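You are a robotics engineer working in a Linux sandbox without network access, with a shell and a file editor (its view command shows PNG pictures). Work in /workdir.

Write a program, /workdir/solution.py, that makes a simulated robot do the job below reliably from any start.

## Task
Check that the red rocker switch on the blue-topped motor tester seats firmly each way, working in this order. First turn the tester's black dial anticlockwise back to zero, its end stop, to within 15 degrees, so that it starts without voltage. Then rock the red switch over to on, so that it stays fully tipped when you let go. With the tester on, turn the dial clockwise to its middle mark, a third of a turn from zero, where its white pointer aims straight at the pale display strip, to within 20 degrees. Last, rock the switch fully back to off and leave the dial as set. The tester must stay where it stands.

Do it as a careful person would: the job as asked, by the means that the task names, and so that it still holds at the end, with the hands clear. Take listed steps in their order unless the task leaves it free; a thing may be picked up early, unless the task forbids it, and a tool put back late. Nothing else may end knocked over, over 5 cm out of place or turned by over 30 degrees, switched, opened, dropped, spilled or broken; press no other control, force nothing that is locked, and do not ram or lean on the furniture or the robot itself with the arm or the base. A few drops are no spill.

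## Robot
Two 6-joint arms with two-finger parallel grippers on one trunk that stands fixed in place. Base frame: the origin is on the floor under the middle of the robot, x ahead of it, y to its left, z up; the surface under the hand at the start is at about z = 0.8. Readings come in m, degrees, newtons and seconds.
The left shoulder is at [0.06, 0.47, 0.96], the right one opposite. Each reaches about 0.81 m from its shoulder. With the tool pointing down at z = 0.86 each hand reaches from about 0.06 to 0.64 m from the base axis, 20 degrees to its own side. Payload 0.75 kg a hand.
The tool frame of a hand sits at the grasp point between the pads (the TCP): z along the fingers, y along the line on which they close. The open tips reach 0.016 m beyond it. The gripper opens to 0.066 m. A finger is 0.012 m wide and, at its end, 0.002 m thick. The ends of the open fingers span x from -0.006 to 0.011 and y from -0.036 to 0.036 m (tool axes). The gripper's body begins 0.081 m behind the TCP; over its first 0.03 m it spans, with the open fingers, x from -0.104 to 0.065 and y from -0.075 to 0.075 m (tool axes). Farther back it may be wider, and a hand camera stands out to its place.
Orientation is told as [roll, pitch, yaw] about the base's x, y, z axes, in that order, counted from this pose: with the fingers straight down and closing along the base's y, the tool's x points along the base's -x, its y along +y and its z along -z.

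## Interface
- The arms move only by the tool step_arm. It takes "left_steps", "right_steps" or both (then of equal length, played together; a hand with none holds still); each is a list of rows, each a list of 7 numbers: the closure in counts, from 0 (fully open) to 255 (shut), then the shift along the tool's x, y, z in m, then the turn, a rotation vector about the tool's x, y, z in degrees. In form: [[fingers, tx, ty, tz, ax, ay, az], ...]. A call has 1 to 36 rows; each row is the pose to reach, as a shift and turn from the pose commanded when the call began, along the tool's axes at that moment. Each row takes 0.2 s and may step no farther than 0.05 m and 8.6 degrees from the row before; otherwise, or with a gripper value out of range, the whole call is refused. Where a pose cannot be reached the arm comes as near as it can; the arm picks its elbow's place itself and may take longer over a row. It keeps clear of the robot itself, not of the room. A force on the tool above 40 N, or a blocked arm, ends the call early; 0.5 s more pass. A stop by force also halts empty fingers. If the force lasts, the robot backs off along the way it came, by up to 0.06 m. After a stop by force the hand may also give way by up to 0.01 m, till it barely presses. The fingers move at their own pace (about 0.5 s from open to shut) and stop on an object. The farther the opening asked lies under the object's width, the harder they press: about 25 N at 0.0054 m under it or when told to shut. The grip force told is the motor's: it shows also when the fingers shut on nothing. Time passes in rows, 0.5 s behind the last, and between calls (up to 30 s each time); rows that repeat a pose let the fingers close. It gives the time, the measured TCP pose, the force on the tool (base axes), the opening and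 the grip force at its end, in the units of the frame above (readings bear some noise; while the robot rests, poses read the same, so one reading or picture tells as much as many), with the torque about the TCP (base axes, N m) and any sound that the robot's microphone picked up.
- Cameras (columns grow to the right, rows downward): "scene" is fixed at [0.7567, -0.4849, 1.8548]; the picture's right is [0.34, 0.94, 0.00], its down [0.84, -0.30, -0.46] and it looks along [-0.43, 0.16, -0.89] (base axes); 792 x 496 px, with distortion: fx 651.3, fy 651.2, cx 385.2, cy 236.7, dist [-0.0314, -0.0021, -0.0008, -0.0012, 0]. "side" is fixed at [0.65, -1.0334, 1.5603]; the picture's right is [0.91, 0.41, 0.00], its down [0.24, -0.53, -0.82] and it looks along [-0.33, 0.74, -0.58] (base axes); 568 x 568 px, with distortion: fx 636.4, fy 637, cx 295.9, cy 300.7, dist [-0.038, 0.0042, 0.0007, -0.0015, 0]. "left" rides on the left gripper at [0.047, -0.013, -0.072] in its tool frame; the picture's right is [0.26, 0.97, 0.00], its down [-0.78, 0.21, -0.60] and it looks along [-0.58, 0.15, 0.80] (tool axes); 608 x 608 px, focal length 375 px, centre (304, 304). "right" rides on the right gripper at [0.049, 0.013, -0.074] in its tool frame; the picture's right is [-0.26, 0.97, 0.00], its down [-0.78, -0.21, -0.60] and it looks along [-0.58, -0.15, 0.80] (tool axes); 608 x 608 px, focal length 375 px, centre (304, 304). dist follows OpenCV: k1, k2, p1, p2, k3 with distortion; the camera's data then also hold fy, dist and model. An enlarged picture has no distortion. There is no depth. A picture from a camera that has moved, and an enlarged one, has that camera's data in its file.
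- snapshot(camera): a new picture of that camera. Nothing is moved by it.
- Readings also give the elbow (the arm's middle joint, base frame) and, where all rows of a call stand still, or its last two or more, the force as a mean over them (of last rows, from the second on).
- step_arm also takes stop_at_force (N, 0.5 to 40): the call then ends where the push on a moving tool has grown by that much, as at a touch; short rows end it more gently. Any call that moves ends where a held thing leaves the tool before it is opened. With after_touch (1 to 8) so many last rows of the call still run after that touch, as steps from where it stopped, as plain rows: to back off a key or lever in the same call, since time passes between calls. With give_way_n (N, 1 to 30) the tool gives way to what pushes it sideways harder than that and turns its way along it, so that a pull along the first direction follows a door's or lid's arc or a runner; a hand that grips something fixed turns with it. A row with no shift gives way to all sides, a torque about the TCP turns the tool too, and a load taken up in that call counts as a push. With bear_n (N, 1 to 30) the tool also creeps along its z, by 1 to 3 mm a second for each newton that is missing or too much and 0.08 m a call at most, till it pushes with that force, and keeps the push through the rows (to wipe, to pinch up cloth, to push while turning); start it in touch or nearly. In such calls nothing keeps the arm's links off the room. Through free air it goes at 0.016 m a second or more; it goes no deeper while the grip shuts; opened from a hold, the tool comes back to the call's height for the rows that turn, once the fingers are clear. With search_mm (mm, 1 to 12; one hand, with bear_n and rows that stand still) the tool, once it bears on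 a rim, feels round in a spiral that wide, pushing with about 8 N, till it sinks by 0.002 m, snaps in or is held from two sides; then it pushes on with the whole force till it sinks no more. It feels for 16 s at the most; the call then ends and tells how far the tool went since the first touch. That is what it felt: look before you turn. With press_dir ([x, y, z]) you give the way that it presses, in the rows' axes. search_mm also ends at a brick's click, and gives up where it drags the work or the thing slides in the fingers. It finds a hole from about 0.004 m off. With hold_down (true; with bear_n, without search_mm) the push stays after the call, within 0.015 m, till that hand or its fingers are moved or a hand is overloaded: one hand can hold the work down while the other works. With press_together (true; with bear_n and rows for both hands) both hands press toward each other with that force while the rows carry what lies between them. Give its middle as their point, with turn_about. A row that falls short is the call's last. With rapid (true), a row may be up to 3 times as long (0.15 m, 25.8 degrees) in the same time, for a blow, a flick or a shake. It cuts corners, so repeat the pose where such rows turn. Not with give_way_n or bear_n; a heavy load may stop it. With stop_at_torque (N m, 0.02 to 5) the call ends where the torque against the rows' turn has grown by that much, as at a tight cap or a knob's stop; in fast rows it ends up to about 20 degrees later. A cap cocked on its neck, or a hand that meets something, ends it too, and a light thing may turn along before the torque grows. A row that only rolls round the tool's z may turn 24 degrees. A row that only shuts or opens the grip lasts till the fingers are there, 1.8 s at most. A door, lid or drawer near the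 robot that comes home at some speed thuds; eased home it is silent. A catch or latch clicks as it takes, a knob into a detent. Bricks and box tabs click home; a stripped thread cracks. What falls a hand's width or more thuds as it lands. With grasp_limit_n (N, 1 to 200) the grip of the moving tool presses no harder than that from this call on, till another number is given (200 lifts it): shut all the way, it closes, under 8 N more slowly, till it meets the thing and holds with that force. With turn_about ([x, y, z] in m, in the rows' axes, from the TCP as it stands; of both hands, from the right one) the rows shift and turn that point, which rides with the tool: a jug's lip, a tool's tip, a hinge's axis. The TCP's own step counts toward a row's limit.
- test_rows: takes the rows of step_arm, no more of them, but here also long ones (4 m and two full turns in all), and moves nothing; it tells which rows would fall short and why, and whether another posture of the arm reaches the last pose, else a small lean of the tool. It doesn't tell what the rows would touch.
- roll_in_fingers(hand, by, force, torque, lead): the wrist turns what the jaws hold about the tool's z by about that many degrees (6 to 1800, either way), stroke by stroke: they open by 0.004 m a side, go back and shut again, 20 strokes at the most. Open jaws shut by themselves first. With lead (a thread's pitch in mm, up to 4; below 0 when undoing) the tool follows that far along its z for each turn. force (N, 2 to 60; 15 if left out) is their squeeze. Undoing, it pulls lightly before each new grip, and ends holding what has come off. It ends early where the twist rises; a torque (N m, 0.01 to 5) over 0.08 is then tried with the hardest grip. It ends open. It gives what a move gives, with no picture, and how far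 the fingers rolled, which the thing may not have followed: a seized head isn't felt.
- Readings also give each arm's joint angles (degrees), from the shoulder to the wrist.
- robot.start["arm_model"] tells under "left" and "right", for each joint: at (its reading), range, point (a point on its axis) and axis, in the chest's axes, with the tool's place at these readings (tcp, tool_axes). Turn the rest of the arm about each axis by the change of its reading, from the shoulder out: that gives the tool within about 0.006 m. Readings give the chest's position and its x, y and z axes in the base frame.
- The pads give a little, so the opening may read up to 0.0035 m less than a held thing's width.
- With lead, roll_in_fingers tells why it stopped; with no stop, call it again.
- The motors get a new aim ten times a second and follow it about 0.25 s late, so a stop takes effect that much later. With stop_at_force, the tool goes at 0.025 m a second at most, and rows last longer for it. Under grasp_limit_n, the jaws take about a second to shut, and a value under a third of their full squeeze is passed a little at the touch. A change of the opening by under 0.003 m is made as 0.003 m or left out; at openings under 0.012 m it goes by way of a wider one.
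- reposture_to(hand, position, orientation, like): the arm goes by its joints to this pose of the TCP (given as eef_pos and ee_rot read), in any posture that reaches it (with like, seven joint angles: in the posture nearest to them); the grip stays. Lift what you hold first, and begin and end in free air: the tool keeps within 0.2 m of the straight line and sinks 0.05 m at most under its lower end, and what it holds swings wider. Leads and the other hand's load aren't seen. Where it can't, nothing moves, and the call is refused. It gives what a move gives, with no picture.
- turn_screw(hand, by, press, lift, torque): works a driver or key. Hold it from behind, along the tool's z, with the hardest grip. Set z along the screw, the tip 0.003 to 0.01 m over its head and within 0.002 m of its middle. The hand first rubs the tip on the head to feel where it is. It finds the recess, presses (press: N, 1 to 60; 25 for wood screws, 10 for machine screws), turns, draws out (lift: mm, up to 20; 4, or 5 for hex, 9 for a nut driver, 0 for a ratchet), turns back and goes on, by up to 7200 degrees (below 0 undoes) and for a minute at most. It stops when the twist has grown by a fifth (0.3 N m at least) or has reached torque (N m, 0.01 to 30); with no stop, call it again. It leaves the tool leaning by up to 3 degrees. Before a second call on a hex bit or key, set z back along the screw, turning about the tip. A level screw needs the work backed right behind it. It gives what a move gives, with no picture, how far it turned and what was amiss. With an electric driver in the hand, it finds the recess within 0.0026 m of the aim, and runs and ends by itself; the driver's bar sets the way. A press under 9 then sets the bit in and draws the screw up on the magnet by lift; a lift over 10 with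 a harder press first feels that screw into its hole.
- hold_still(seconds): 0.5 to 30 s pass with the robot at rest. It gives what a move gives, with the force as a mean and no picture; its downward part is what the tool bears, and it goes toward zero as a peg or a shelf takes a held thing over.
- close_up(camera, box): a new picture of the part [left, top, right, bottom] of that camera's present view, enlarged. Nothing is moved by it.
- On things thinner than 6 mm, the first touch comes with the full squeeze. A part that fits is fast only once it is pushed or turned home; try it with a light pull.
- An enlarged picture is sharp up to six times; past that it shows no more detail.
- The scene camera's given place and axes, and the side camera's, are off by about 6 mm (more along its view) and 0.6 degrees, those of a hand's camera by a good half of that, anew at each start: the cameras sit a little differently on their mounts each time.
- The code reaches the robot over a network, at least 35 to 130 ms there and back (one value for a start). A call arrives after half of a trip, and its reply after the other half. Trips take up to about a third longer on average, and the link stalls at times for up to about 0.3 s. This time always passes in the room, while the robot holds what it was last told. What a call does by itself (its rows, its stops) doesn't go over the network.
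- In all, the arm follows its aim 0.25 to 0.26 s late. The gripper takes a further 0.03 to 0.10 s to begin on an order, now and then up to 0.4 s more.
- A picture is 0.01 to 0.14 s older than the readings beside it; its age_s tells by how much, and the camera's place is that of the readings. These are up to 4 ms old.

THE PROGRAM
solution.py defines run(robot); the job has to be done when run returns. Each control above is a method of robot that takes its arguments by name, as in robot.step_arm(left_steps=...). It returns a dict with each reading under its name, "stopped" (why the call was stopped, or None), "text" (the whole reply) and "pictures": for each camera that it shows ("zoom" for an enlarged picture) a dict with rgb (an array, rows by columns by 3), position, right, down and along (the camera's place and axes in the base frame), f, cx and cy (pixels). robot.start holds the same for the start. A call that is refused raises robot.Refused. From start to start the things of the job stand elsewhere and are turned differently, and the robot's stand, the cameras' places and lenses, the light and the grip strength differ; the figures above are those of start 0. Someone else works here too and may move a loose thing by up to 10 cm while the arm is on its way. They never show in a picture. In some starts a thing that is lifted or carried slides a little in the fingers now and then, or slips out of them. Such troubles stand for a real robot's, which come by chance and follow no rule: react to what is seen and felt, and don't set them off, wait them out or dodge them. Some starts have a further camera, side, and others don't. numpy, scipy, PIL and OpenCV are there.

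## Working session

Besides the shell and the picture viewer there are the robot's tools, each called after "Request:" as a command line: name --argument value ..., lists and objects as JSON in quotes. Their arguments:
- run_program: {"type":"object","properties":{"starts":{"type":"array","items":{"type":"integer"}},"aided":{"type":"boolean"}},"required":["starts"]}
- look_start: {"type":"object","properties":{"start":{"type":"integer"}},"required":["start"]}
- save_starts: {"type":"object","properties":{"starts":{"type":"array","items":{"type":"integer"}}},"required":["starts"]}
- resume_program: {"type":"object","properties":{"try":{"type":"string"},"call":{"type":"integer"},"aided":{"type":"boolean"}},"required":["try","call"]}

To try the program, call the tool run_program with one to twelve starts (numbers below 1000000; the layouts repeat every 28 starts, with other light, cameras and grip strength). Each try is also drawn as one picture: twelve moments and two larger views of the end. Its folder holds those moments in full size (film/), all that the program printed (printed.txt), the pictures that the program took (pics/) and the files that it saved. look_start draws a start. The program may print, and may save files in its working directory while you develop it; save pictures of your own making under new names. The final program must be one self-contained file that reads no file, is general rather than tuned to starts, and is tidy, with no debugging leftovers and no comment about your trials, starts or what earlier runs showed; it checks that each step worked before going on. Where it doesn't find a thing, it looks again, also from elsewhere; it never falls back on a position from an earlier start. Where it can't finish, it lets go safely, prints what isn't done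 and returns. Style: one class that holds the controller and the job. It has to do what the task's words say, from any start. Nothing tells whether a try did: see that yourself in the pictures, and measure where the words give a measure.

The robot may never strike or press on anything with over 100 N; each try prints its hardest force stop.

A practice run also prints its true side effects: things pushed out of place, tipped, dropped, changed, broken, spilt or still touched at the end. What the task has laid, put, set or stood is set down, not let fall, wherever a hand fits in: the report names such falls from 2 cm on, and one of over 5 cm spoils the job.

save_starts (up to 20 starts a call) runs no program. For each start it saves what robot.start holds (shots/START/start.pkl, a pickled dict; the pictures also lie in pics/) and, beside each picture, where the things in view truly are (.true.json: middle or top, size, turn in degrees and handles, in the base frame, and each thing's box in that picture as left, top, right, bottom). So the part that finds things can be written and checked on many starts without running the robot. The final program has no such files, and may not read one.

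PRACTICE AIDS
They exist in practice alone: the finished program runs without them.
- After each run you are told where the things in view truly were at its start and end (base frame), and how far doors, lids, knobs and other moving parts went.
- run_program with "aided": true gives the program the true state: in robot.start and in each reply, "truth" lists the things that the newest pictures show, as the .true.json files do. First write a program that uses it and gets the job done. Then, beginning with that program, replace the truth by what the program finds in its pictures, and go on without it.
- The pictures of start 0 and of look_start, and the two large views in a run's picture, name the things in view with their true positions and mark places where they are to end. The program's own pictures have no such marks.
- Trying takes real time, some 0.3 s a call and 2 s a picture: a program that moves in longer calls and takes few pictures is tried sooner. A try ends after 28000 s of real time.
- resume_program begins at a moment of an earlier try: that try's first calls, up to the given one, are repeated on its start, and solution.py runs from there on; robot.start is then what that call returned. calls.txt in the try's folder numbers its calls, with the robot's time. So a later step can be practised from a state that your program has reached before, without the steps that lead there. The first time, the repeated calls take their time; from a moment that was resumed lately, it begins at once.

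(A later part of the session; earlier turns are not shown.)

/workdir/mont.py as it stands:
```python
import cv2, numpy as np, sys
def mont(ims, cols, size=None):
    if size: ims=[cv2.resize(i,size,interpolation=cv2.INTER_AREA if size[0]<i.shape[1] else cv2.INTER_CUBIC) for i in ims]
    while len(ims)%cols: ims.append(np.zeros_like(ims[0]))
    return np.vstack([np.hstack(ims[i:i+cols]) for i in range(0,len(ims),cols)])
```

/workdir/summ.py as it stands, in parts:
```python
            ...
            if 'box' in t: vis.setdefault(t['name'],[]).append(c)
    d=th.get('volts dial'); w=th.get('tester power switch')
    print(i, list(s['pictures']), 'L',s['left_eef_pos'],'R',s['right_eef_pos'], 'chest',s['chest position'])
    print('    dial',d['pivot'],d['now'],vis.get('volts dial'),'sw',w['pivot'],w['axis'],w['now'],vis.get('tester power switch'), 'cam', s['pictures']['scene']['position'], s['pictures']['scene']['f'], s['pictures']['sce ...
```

View /workdir/view/scenes.png

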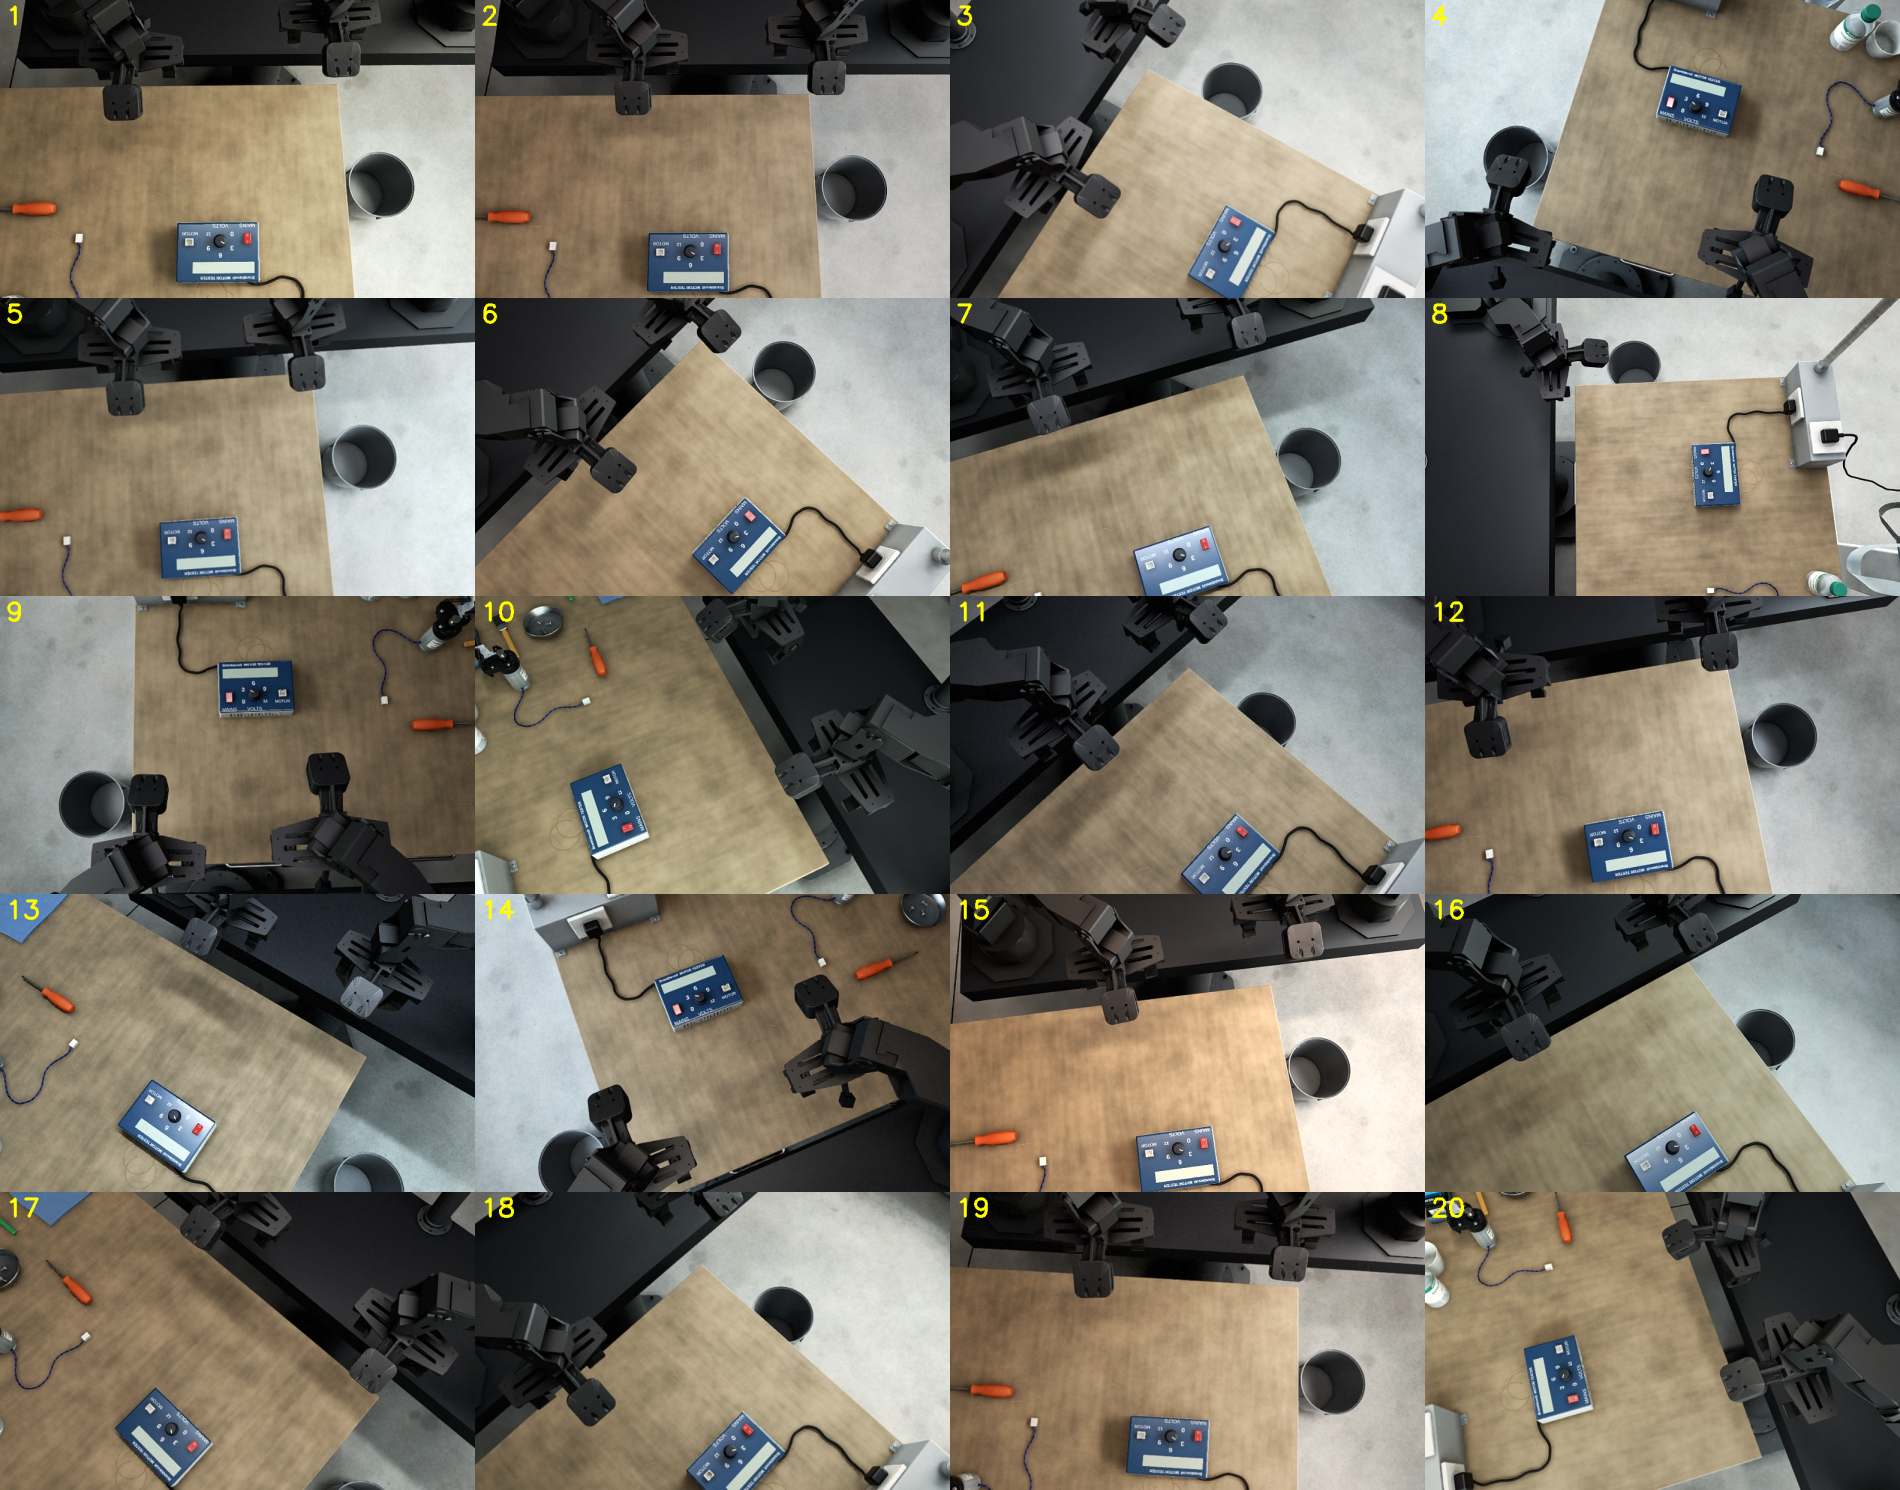

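View /workdir/view/crops.png

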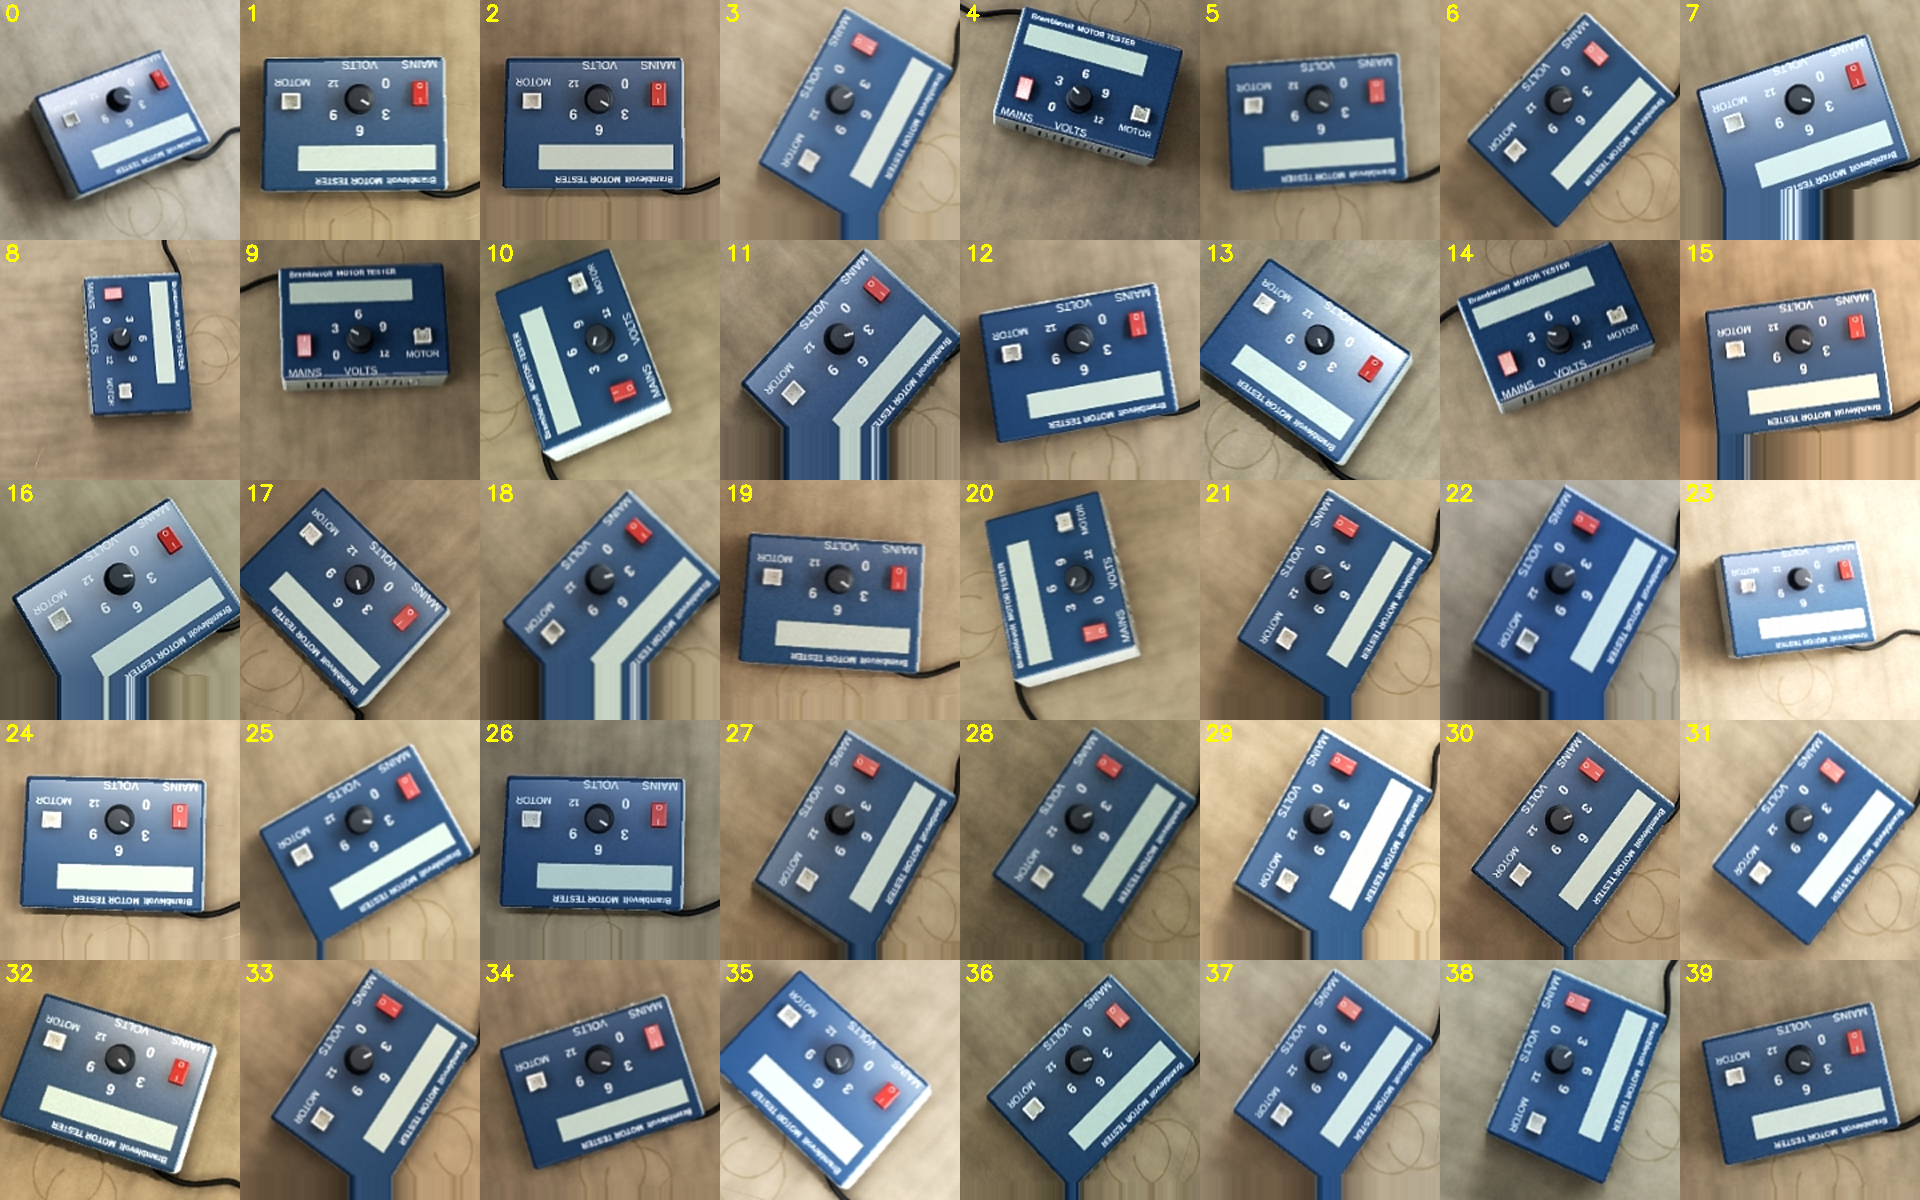

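```bash
cd /workdir; cat > explib.py <<'E'
import numpy as np, cv2, pickle
from scipy.spatial.transform import Rotation as Rot
R0=np.diag([-1.,1,-1])
def rpy2R(r): return Rot.from_euler('xyz',r,degrees=True).as_matrix()@R0
def R2rpy(R): return Rot.from_matrix(R@R0).as_euler('xyz',degrees=True)
def lean(a,h,roll=0): return rpy2R([0,-a,h])@Rot.from_euler('z',roll,degrees=True).as_matrix()
class X:
    def __init__(s,robot):
        s.r=robot; s.last=robot.start; s.log=[]; s.g=0
        s.p=np.array(s.last['right_eef_pos']); s.R=rpy2R(s.last['right_ee_rot'])
    def rec(s,tag,o):
        if 'right_eef_pos' in o: s.last=o
        s.log.append((tag,s.p.copy(),s.R.copy(),o))
        l=s.last
        e=Rot.from_matrix(rpy2R(l['right_ee_rot'])@s.R.T).as_rotvec(degrees=True)
        print(tag,'t',l['t'],'cmd',s.p.round(4),'err mm',((np.array(l['right_eef_pos'])-s.p)*1e3).round(1),'deg',e.round(1),'F',l['right_ft_force'],'T',l['right_ft_torque'],'w',l['right_grip_width'],'q',l['right_joint angles'],o.get('stopped'),list(o.get('pictures',{})))
        return o
    def repos(s,p,R,tag='repos'):
        o=s.r.reposture_to(hand='right',position=[float(v) for v in p],orientation=[float(v) for v in R2rpy(R)])
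        s.p=np.array(p,float); s.R=R
        return s.rec(tag,o)
    def go(s,p,R,g=None,tag='go',step=0.02,ang=5,hold=1,**kw):
        if g is not None: s.g=g
        d=s.R.T@(np.array(p)-s.p); w=Rot.from_matrix(s.R.T@R).as_rotvec(degrees=True)
        n=int(max(1,np.ceil(np.linalg.norm(d)/step),np.ceil(np.linalg.norm(w)/ang)))
        rows=[[s.g,*(d*k/n),*(w*k/n)] for k in range(1,n+1)]
        rows+= [rows[-1]]*hold
        o=s.r.step_arm(right_steps=[[float(v) for v in r] for r in rows],**kw)
        s.p=np.array(p,float); s.R=R
        return s.rec(tag,o)
    def snap(s,cam,tag='snap'):
        return s.rec(tag,s.r.snapshot(camera=cam))
    def zoom(s,cam,box,tag='zoom'):
        return s.rec(tag,s.r.close_up(camera=cam,box=[int(v) for v in box]))
    def save(s): pickle.dump((s.r.start,s.log),open('log.pkl','wb'))
def truth(o,name):
    for t in o['truth']:
        if t['name']==name: return t
def proj(c,P):
    d=np.array(P)-c['position']
    return np.array([c['cx']+c['f']*(d@c['right'])/(d@c['along']),c['cy']+c['f']*(d@c['down'])/(d@c['along'])])
E
cat > e1.py <<'E'
def run(robot):
    x=X(robot)
    print(str(robot.start['truth'])[:600])
    D=np.array(truth(robot.start,'volts dial')['pivot']); S=np.array(truth(robot.start,'tester power switch')['pivot'])
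    c=robot.start['pictures']['scene']
    u=proj(c,D+[0.02,0,0])
    o=x.zoom('scene',[u[0]-85,u[1]-75,u[0]+85,u[1]+75]); print(o['text']); print({k:v for k,v in o['pictures']['zoom'].items() if k!='rgb'},o['pictures']['zoom']['rgb'].shape)
    h=np.degrees(np.arctan2(D[1]+0.47,D[0]-0.06))
    G=D+[0,0,0.012]
    R=lean(15,h); o=x.repos(G+[-0.08,-0.05,0.12],R); print(o['text'])
    o=x.snap('right'); print(o['text'])
    R=lean(35,h)
    for b in (0.10,0.06,0.035):
        o=x.go(G-b*R[:,2],R,tag=f'back{b}')
        if 'right' not in o['pictures']: x.snap('right')
    print(o['text'])
    for dh in (-30,30):
        R=lean(35,h+dh)
        o=x.go(G-0.035*R[:,2],R,tag=f'dh{dh}')
        if 'right' not in o['pictures']: x.snap('right')
    h=np.degrees(np.arctan2(S[1]+0.47,S[0]-0.06))
    R=lean(38,h)
    o=x.go(S+[0,0,0.02]-0.045*R[:,2],R,g=255,tag='sw')
    if 'right' not in o['pictures']: x.snap('right')
    x.snap('scene')
    x.save()
E
cat explib.py e1.py > solution.py
```

```text
(no output)
```

Request:
run_program --starts '[2]' --aided true

```text
start 2: the program crashed; ended at 0 s after 1 calls; force stops 0; side effects: none; picture: runs/003_start2/film.png
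truly, at the start (base frame, m): volts dial middle [0.609, -0.115, 0.861], turned to 60.0 degrees (shut 0.0, open 240.0); tester power switch middle [0.604, -0.059, 0.855], turned to -12.0 degrees (shut -12.0, open 12.0); left bench drawer middle [0.41, -0.109, 0.691], slid to 0.0 (shut 0.0, open 0.33); motor tester middle [0.63, -0.12, 0.829], turned -90.0 degrees
truly, at the end (base frame, m): volts dial middle [0.609, -0.115, 0.861], turned to 60.0 degrees (shut 0.0, open 240.0); tester power switch middle [0.604, -0.059, 0.855], turned to -12.0 degrees (shut -12.0, open 12.0); left bench drawer middle [0.41, -0.109, 0.691], slid to 0.0 (shut 0.0, open 0.33); motor tester middle [0.63, -0.12, 0.829], turned -90.0 degrees
truly, parts that move: volts dial turns from 0 (shut) to 240 (open) degrees: 60 at the start, 60 to 60 on the way, 60 at the end; tester power switch turns from -12 (shut) to 12 (open) degrees: -12 at the start, -12 to -12 on the way, -12 at the end; left bench drawer slides from 0 (shut) to 330 (open) mm: 0 at the start, 0 to 0 on the way, 0 at the end
[{'name': 'volts dial', 'centre': [0.609, -0.115, 0.861], 'handles': [[0.609, -0.115, 0.865]], 'moves': 'turns', 'axis': [0.0, 0.0, -1.0], 'pivot': [0.609, -0.115, 0.852], 'now': 60.0, 'shut_open': [0.0, 240.0]}, {'name': 'tester power switch', 'centre': [0.604, -0.059, 0.855], 'handles': [[0.604, -0.059, 0.859]], 'moves': 'turns', 'axis': [0.0, 1.0, 0.0], 'pivot': [0.605, -0.059, 0.852], 'now': -12.0, 'shut_open': [-12.0, 12.0]}, {'name': 'left bench drawer', 'centre': [0.41, -0.109, 0.691], 'handles': [[0.222, -0.109, 0.705]], 'moves': 'slides', 'axis': [-1.0, 0.0, 0.0], 'now': 0.0, 'shut_op
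Traceback (most recent call last):
  File "solution.py", line 48, in run
    o=x.zoom('scene',[u[0]-85,u[1]-75,u[0]+85,u[1]+75]); print(o['text']); print({k:v for k,v in o['pictures']['zoom'].items() if k!='rgb'},o['pictures']['zoom']['rgb'].shape)
  File "solution.py", line 34, in zoom
    return s.rec(tag,s.r.close_up(camera=cam,box=[int(v) for v in box]))
                     ~~~~~~~~~~~~^^^^^^^^^^^^^^^^^^^^^^^^^^^^^^^^^^^^^^
Refused: 501 is not a number from 0 to 496
```

```bash
cd /workdir; python3 - <<'E'
s=open('explib.py').read()
s=s.replace("        return s.rec(tag,s.r.close_up","        H,W=s.r.start['pictures'][cam]['rgb'].shape[:2]; box=np.clip(box,0,[W,H,W,H])\n        return s.rec(tag,s.r.close_up")
open('explib.py','w').write(s)
E
sed -i '/print(str(robot.start/d' e1.py; cat explib.py e1.py > solution.py
```

```text
(no output)
```

Request:
run_program --starts '[2]' --aided true

```text
start 2: the program ran to its end; ended at 15 s after 16 calls; force stops 0; side effects: volts dial is still touched; picture: runs/004_start2/film.png
truly, at the start (base frame, m): volts dial middle [0.609, -0.115, 0.861], turned to 60.0 degrees (shut 0.0, open 240.0); tester power switch middle [0.604, -0.059, 0.855], turned to -12.0 degrees (shut -12.0, open 12.0); left bench drawer middle [0.41, -0.109, 0.691], slid to 0.0 (shut 0.0, open 0.33); motor tester middle [0.63, -0.12, 0.829], turned -90.0 degrees
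truly, at the end (base frame, m): volts dial middle [0.595, -0.088, 0.861], turned to -0.0 degrees (shut 0.0, open 240.0); tester power switch middle [0.597, -0.032, 0.855], turned to -12.0 degrees (shut -12.0, open 12.0); motor tester middle [0.616, -0.096, 0.829], turned -97.0 degrees; motor tester cord middle [0.748, 0.042, 0.808]; left bench drawer middle [0.41, -0.109, 0.691], slid to 0.0 (shut 0.0, open 0.33); motor tester plug middle [0.853, 0.05, 0.878], turned -90.0 degrees; plotter mains plug middle [0.912, -0.05, 0.937], turned -90.0 degrees; motor lead plug middle [0.599, -0.425, 0.806], turned 90.0 degrees; motor lead middle [0.718, -0.446, 0.803]; star screwdriver middle [0.535, -0.566, 0.813], turned 0.0 degrees
truly, parts that move: volts dial turns from 0 (shut) to 240 (open) degrees: 60 at the start, -0 to 60 on the way, -0 at the end; tester power switch turns from -12 (shut) to 12 (open) degrees: -12 at the start, -12 to -12 on the way, -12 at the end; left bench drawer slides from 0 (shut) to 330 (open) mm: 0 at the start, 0 to 0 on the way, 0 at the end
t 6.6 cmd [ 0.5921 -0.1259  0.8927] err mm [ -4.6  -0.7 -11.6] deg [-0.8  1.3  0. ] F [-16.0, -11.3, 1.9] T [-0.19, 0.4, -0.02] w 0.066 q [33.1, 39.8, 0.0, 70.5, -0.1, 36.2, 0.2] None []
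snap t 6.6 cmd [ 0.5921 -0.1259  0.8927] err mm [ -4.6  -0.7 -11.6] deg [-0.8  1.3  0. ] F [-16.0, -11.3, 1.9] T [-0.19, 0.4, -0.02] w 0.066 q [33.1, 39.8, 0.0, 70.5, -0.1, 36.2, 0.2] None ['right']
t: 6.6
left_eef_pos: [0.2763, 0.0882, 1.0825]
left_ee_rot: [0.7, 0.3, -0.1]
left_ft_force: [-1.1, 1.2, -2.2]
left_ft_torque: [-0.19, -0.11, 0.01]
left_grip_width: 0.066
left_grip_force: 0.0
left_joint angles: [60.5, 17.3, 0.0, 62.4, 0.0, 101.0, 60.4]
left_elbow: [0.132, 0.3429, 1.229]
right_eef_pos: [0.5875, -0.1266, 0.8811]
right_ee_rot: [0.0, -33.5, 32.9]
right_ft_force: [-16.0, -11.3, 1.9]
right_ft_torque: [-0.19, 0.4, -0.02]
right_grip_width: 0.066
right_grip_force: 0.0
right_joint angles: [33.1, 39.8, 0.0, 70.5, -0.1, 36.2, 0.2]
right_elbow: [0.259, -0.3401, 1.1521]
right joints allow a turn about the tool's z of: [170.0, -170.0]
chest position: [0.0001, 0.0001, 0.9599]
chest axes: [[1.0, 0.0, 0.0], [0.0, 1.0, 0.0], [0.0, 0.0, 1.0]]
dh-30 t 9.1 cmd [ 0.589  -0.116   0.8927] err mm [ -1.8  -3.3 -10.1] deg [-0.5  0.9 -0. ] F [-17.5, -17.0, 0.7] T [0.37, -0.15, 0.19] w 0.066 q [39.9, 44.6, 0.0, 61.7, -27.1, 49.0, 50.3] None []
snap t 9.1 cmd [ 0.589  -0.116   0.8927] err mm [ -1.8  -3.3 -10.1] deg [-0.5  0.9 -0. ] F [-17.5, -17.0, 0.7] T [0.37, -0.15, 0.19] w 0.066 q [39.9, 44.6, 0.0, 61.7, -27.1, 49.0, 50.3] None ['right']
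dh30 t 12.7 cmd [ 0.5999 -0.1329  0.8927] err mm [-3.8 -0.4 -8.4] deg [-0.5  1.  -0. ] F [-21.9, -9.2, -0.6] T [0.03, -0.4, -0.19] w 0.066 q [25.9, 44.5, 0.0, 61.5, 27.0, 49.3, -50.1] None []
snap t 12.7 cmd [ 0.5999 -0.1329  0.8927] err mm [-3.8 -0.4 -8.4] deg [-0.5  1.  -0. ] F [-21.9, -9.2, -0.6] T [0.03, -0.4, -0.19] w 0.066 q [25.9, 44.5, 0.0, 61.5, 27.0, 49.3, -50.1] None ['right']
sw t 14.9 cmd [ 0.5829 -0.0757  0.9075] err mm [ 10.7 -21.5 -20.8] deg [-1.8  1.2 -1.6] F [9.4, -5.4, 0.7] T [-0.21, 0.3, -0.11] w 0.0 q [35.1, 42.9, 0.0, 64.8, -0.6, 36.3, -0.3] None []
snap t 14.9 cmd [ 0.5829 -0.0757  0.9075] err mm [ 10.7 -21.5 -20.8] deg [-1.8  1.2 -1.6] F [9.4, -5.4, 0.7] T [-0.21, 0.3, -0.11] w 0.0 q [35.1, 42.9, 0.0, 64.8, -0.6, 36.3, -0.3] None ['right']
snap t 14.9 cmd [ 0.5829 -0.0757  0.9075] err mm [ 10.7 -21.5 -20.8] deg [-1.8  1.2 -1.6] F [9.4, -5.4, 0.7] T [-0.21, 0.3, -0.11] w 0.0 q [35.1, 42.9, 0.0, 64.8, -0.6, 36.3, -0.3] None ['scene']
```

```bash
cd /workdir; ls runs/004_start2 runs/004_start2/pics; cat runs/004_start2/calls.txt | cut -c1-150; grep -E "^(zoom|repos|back|\{)" runs/004_start2/printed.txt; python3 -c "
from mont import *
import glob
f=sorted(glob.glob('runs/004_start2/pics/*right.png')); print(f)
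cv2.imwrite('view/a.png',mont([cv2.imread(x) for x in f[-7:]],4,(480,480)))
"
```

```text
runs/004_start2:
calls.txt
film
film.png
log.pkl
pics
printed.txt
solution.py

runs/004_start2/pics:
000_left.json
000_left.png
000_right.json
000_right.png
000_scene.json
000_scene.png
000_side.json
000_side.png
001_zoom.json
001_zoom.png
003_right.json
003_right.png
005_right.json
005_right.png
008_right.json
008_right.png
010_right.json
010_right.png
012_right.json
012_right.png
015_right.json
015_right.png
017_right.json
017_right.png
018_scene.json
018_scene.png
1 0.1 s close_up
2 1.6 s reposture_to
3 1.7 s snapshot
4 3.6 s step_arm
5 3.7 s snapshot
6 5.2 s step_arm
7 5.3 s snapshot
8 6.6 s step_arm
9 6.7 s snapshot
10 9.1 s step_arm
11 9.2 s snapshot
12 12.7 s step_arm
13 12.8 s snapshot
14 14.9 s step_arm
15 15.0 s snapshot
16 15.1 s snapshot
zoom t 0.0 cmd [ 0.3034 -0.1826  1.0833] err mm [0. 0. 0.] deg [0. 0. 0.] F [0.2, 0.8, -0.8] T [-0.01, -0.07, -0.01] w 0.066 q [49.7, 3.9, 0.0, 80.8, 0.1, 95.9, 49.6] None ['zoom']
{'position': array([ 0.589 , -0.0773,  1.7242]), 'right': array([-0.0058,  1.    ,  0.    ]), 'down': array([ 0.9739,  0.0057, -0.2269]), 'along': array([-0.2269, -0.0013, -0.9739]), 'f': 2291.2, 'cx': 502.1, 'cy': -389.1, 'age_s': 0.074} (498, 792, 3)
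repos t 1.6 cmd [ 0.529 -0.165  0.984] err mm [-4.7 -0.9 -7.7] deg [-0.8  1.1 -0.1] F [-18.6, -10.8, -4.5] T [-0.13, 0.38, -0.01] w 0.066 q [33.3, 31.7, 0.0, 60.9, -0.2, 73.9, 0.5] None []
back0.1 t 3.6 cmd [ 0.5608 -0.1461  0.9459] err mm [ -2.5   0.2 -29.5] deg [-1.7  2.6  0. ] F [19.5, 13.0, -1.5] T [-0.25, 0.35, -0.03] w 0.066 q [33.1, 31.1, 0.0, 78.3, -0.1, 38.7, 0.2] None []
back0.06 t 5.2 cmd [ 0.5801 -0.1337  0.9131] err mm [-5.8 -1.5 -9.9] deg [-0.8  1.3  0. ] F [-16.2, -9.4, 1.2] T [-0.23, 0.41, -0.03] w 0.066 q [33.1, 35.1, 0.0, 74.6, -0.1, 36.8, 0.1] None []
back0.035 t 6.6 cmd [ 0.5921 -0.1259  0.8927] err mm [ -4.6  -0.7 -11.6] deg [-0.8  1.3  0. ] F [-16.0, -11.3, 1.9] T [-0.19, 0.4, -0.02] w 0.066 q [33.1, 39.8, 0.0, 70.5, -0.1, 36.2, 0.2] None []
['runs/004_start2/pics/000_right.png', 'runs/004_start2/pics/003_right.png', 'runs/004_start2/pics/005_right.png', 'runs/004_start2/pics/008_right.png', 'runs/004_start2/pics/010_right.png', 'runs/004_start2/pics/012_right.png', 'runs/004_start2/pics/015_right.png', 'runs/004_start2/pics/017_right.png']
```

View /workdir/view/a.png

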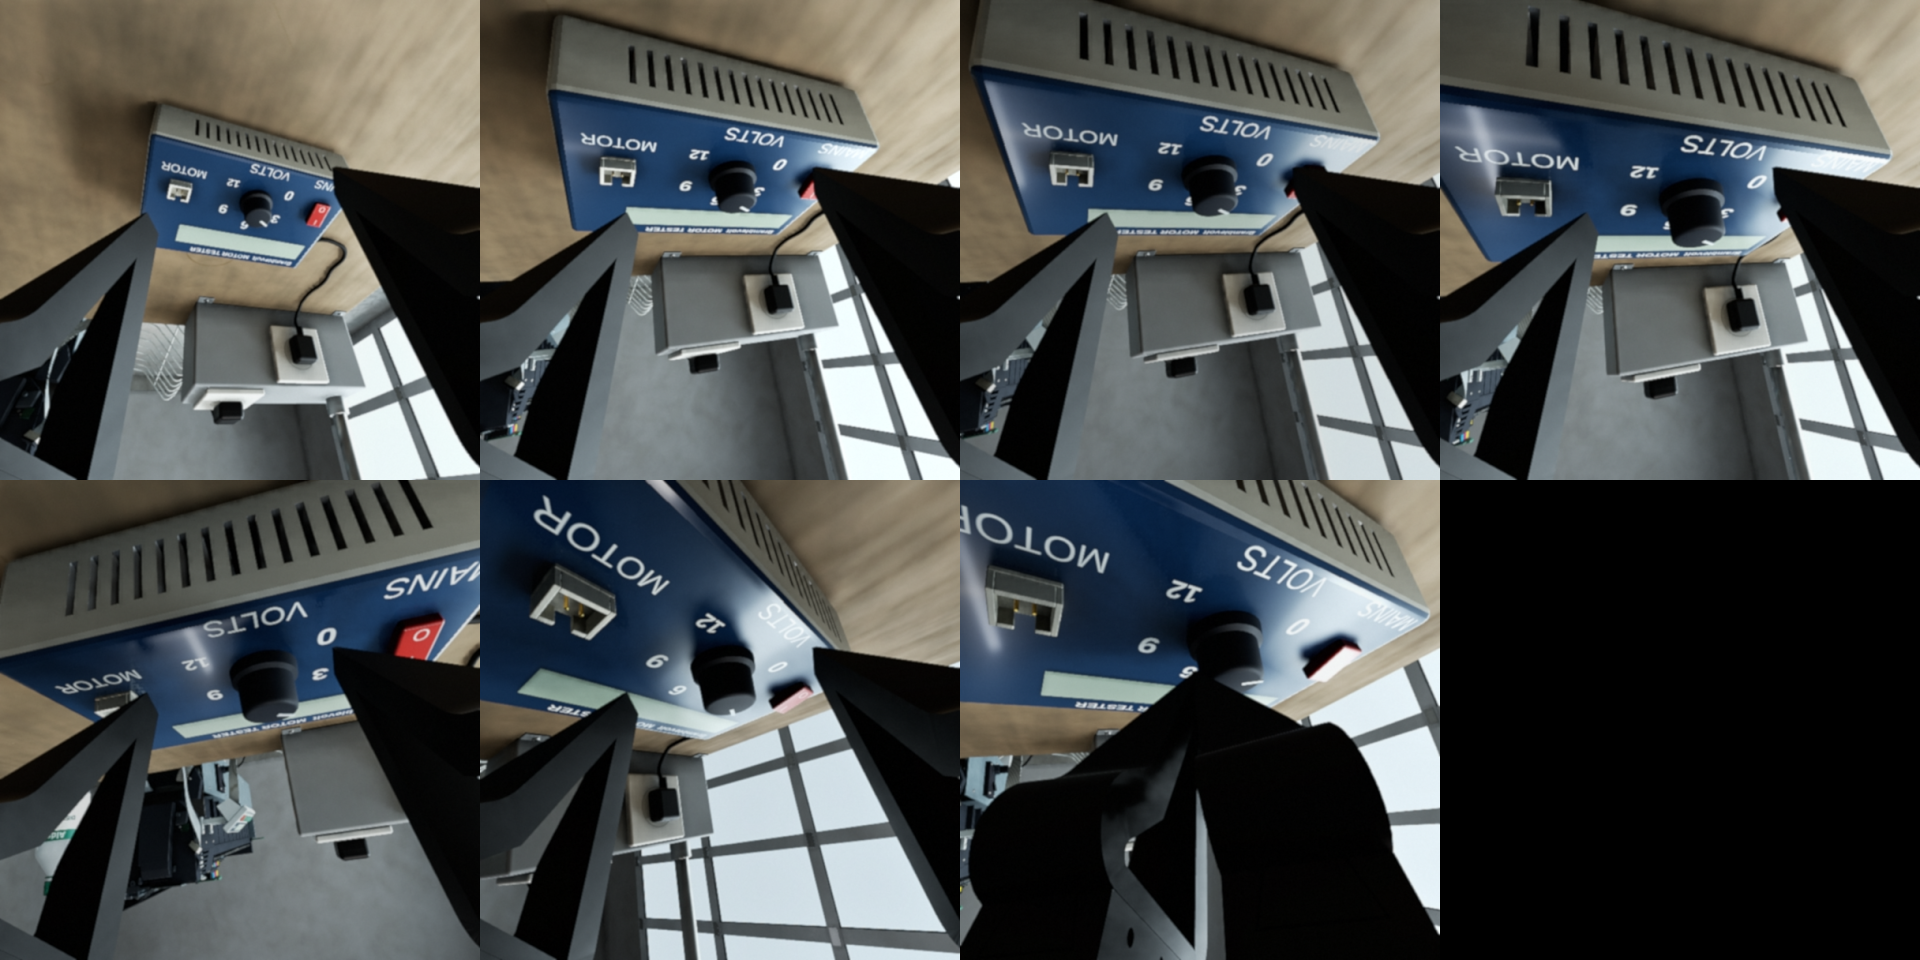

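View /workdir/runs/004_start2/film.png

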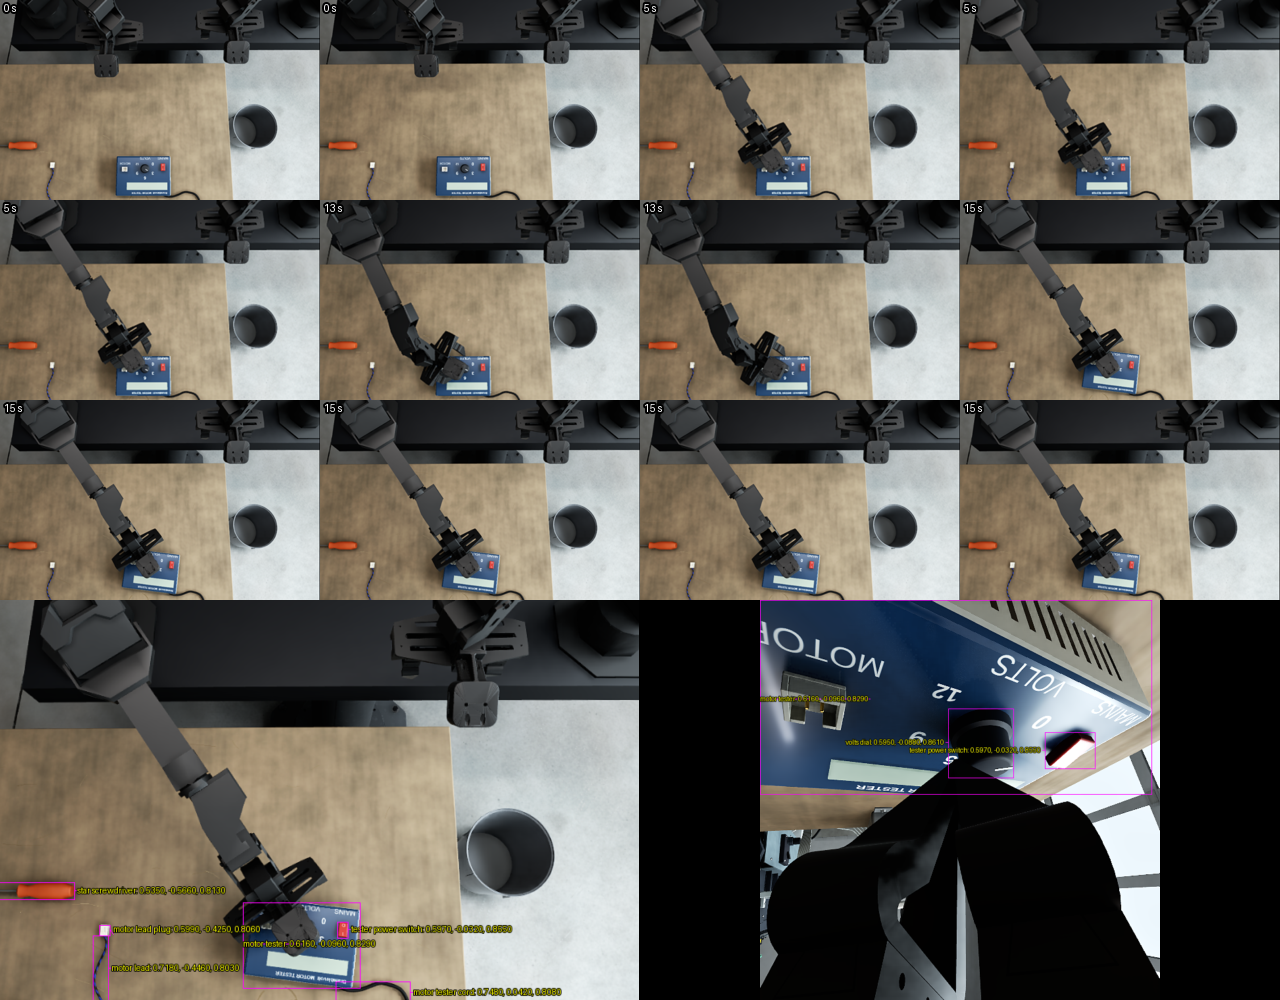

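```bash
cd /workdir; cat > kin.py <<'E'
import numpy as np
from scipy.spatial.transform import Rotation as Rot
from explib import rpy2R,R2rpy,lean
J6=[0,1,3,4,5,6]
class Kin:
    def __init__(s,start,hand='right'):
        m=start['arm_model'][hand]; C=np.array(start['chest axes']).T; c=np.array(start['chest position'])
        s.at=np.array(m['at'])[J6]; s.pt=np.array(m['point'])[J6]@C.T+c; ax=np.array(m['axis'])[J6]@C.T
        s.ax=ax/np.linalg.norm(ax,axis=1)[:,None]
        s.tcp=C@m['tcp']+c; s.R=Rot.from_matrix(C@np.array(m['tool_axes']).T).as_matrix()
    def fk(s,q,jac=False):
        R=np.eye(3); t=np.zeros(3); A=[];P=[]
        for i in range(6):
            A.append(R@s.ax[i]); P.append(R@s.pt[i]+t)
            Q=Rot.from_rotvec(s.ax[i]*np.radians(q[i]-s.at[i])).as_matrix()
            t=t+R@(s.pt[i]-Q@s.pt[i]); R=R@Q
        p=R@s.tcp+t
        if jac: return p,R@s.R,np.array([np.r_[np.cross(a,p-b),a] for a,b in zip(A,P)]).T
        return p,R@s.R
    def ik(s,p,R,q):
        q=np.array(q,float)
        for _ in range(60):
            a,B,J=s.fk(q,True)
            e=np.r_[p-a,Rot.from_matrix(R@B.T).as_rotvec()]
            if np.abs(e).max()<1e-6: break
            d=np.degrees(np.linalg.solve(J.T@J+1e-6*np.eye(6),J.T@e)); q+=d*min(1,15/np.abs(d).max())
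        return q
E
cat > an1.py <<'E'
import pickle,sys
from kin import *
np.set_printoptions(suppress=True,linewidth=200,precision=2)
st,log=pickle.load(open(sys.argv[1]+'/log.pkl','rb'))
K=Kin(st); qp=K.at
for tag,p,R,o in log:
    if tag in('snap','zoom'): continue
    q=np.array(o['right_joint angles'])[J6]
    a,B,J=K.fk(q,True)
    qc=K.ik(p,R,q)
    tau=J.T@np.r_[o['right_ft_force'],o['right_ft_torque']]
    print(f'{tag:10s}','fkerr',(a-o['right_eef_pos'])*1e3,'q',q,'dq',q-qp,'cmd-q',qc-q,'tau',tau); qp=q
E
python3 an1.py runs/004_start2
```

```text
repos      fkerr [-0.28  0.02 -0.28] q [33.3 31.7 60.9 -0.2 73.9  0.5] dq [-16.37  27.79 -19.89  -0.32 -22.   -49.12] cmd-q [-0.26 -0.12 -1.08  0.16 -0.25 -0.38] tau [0.63 2.54 6.41 0.33 4.77 0.03]
back0.1    fkerr [-0.11  0.52  0.42] q [33.1 31.1 78.3 -0.1 38.7  0.2] dq [ -0.2  -0.6  17.4   0.1 -35.2  -0.3] cmd-q [-0.22 -2.83  0.16  0.1  -0.38 -0.25] tau [ 0.12  0.31 -5.29  0.02 -3.38  0.02]
back0.06   fkerr [0.16 0.45 0.24] q [33.1 35.1 74.6 -0.1 36.8  0.1] dq [ 0.   4.  -3.7  0.  -1.9 -0.1] cmd-q [-0.22 -0.25 -0.94  0.1  -0.26 -0.15] tau [0.56 0.79 5.   0.16 3.45 0.04]
back0.035  fkerr [-0.07  0.3   0.55] q [33.1 39.8 70.5 -0.1 36.2  0.2] dq [ 0.   4.7 -4.1  0.  -0.6  0.1] cmd-q [-0.22 -0.61 -0.54  0.1  -0.31 -0.25] tau [-0.48  0.77  4.99 -0.02  3.49  0.05]
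dh-30      fkerr [-0.44  0.26 -0.67] q [ 39.9  44.6  61.7 -27.1  49.   50.3] dq [  6.8   4.8  -8.8 -27.   12.8  50.1] cmd-q [ 0.12 -0.5  -0.82 -0.08  0.23  0.02] tau [-2.62  1.1   5.46  0.31  3.95  0.05]
dh30       fkerr [-0.16  0.15 -0.4 ] q [ 25.9  44.5  61.5  27.   49.3 -50.1] dq [ -14.    -0.1   -0.2   54.1    0.3 -100.4] cmd-q [-0.16 -0.39 -0.63  0.18 -0.06 -0.32] tau [ 2.25  1.81  5.74 -0.41  3.9  -0.04]
sw         fkerr [-0.18  0.7  -0.34] q [35.1 42.9 64.8 -0.6 36.3 -0.3] dq [  9.2  -1.6   3.3 -27.6 -13.   49.8] cmd-q [ 1.91 -1.53 -0.56  0.6   0.14  0.25] tau [-6.5  -0.43 -1.07 -1.13 -0.44  0.09]
```

View /workdir/runs/004_start2/pics/001_zoom.png

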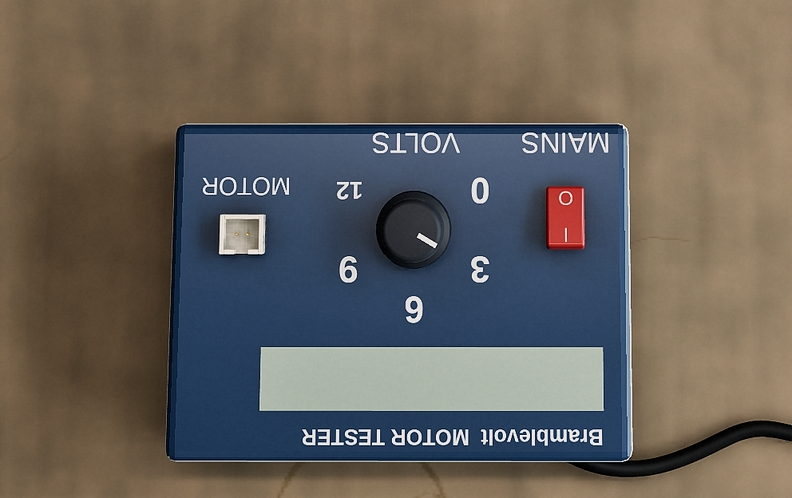

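```bash
cd /workdir; cat > mk.sh <<'E'
#!/bin/bash
( cat explib.py; grep -v "^from explib" kin.py; cat "$@" ) > solution.py
E
chmod +x mk.sh; cat > e2.py <<'E'
def run(robot):
    x=X(robot); K=Kin(robot.start)
    D=np.array(truth(robot.start,'volts dial')['pivot']); S=np.array(truth(robot.start,'tester power switch')['pivot'])
    c=robot.start['pictures']['scene']
    for d in ([0.0,0.0,0],[0.045,0,0]):
        u=proj(c,D+d); x.zoom('scene',[u[0]-72,u[1]-45,u[0]+72,u[1]+45])
    u=proj(c,D+[0.02,0,0]); x.zoom('scene',[u[0]-100,u[1]-70,u[0]+100,u[1]+70])
    h=np.degrees(np.arctan2(D[1]+0.47,D[0]-0.06))
    G=D+[0,0,0.012]
    R=lean(15,h); o=x.repos(G+[-0.1,-0.06,0.16],R); x.snap('right')
    R=lean(30,h); P=G+[0,0,0.10]-0.02*R[:,2]
    x.go(P,R,tag='base'); x.snap('right')
    q0=K.ik(P,R,np.array(x.last['right_joint angles'])[J6])
    sg=np.array([1,1,-1,1,1,1.])
    def jq(q,tag,**kw):
        p,R=K.fk(q); x.go(p,R,tag=tag,**kw)
    for k,a in enumerate([1,2,2.2,2.4,2.5,2,1.5,1,0.5,0,-0.5,-1,-2,-2.2,-2.4,-2.5,-2,-1.5,-1,-0.5,0,0.5,1,2]):
        jq(q0+sg*a,f'a{a}',hold=0)
        if k in (1,4,12,15,23):
            x.rec('hold',robot.hold_still(seconds=1)); x.rec('hold',robot.hold_still(seconds=3)); x.snap('right')
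    for ro in (-30,-10,10,30,10,-10):
        x.go(P,lean(30,h,ro),tag=f'roll{ro}'); x.snap('right')
    for dh in (-30,-15,0,15,30,0):
        x.go(P,lean(30,h+dh),tag=f'dh{dh}'); x.snap('right')
    for g in (100,130,160,255):
        x.go(P,lean(30,h),g=g,tag=f'g{g}'); x.snap('right')
    x.save()
E
./mk.sh e2.py
```

```text
(no output)
```

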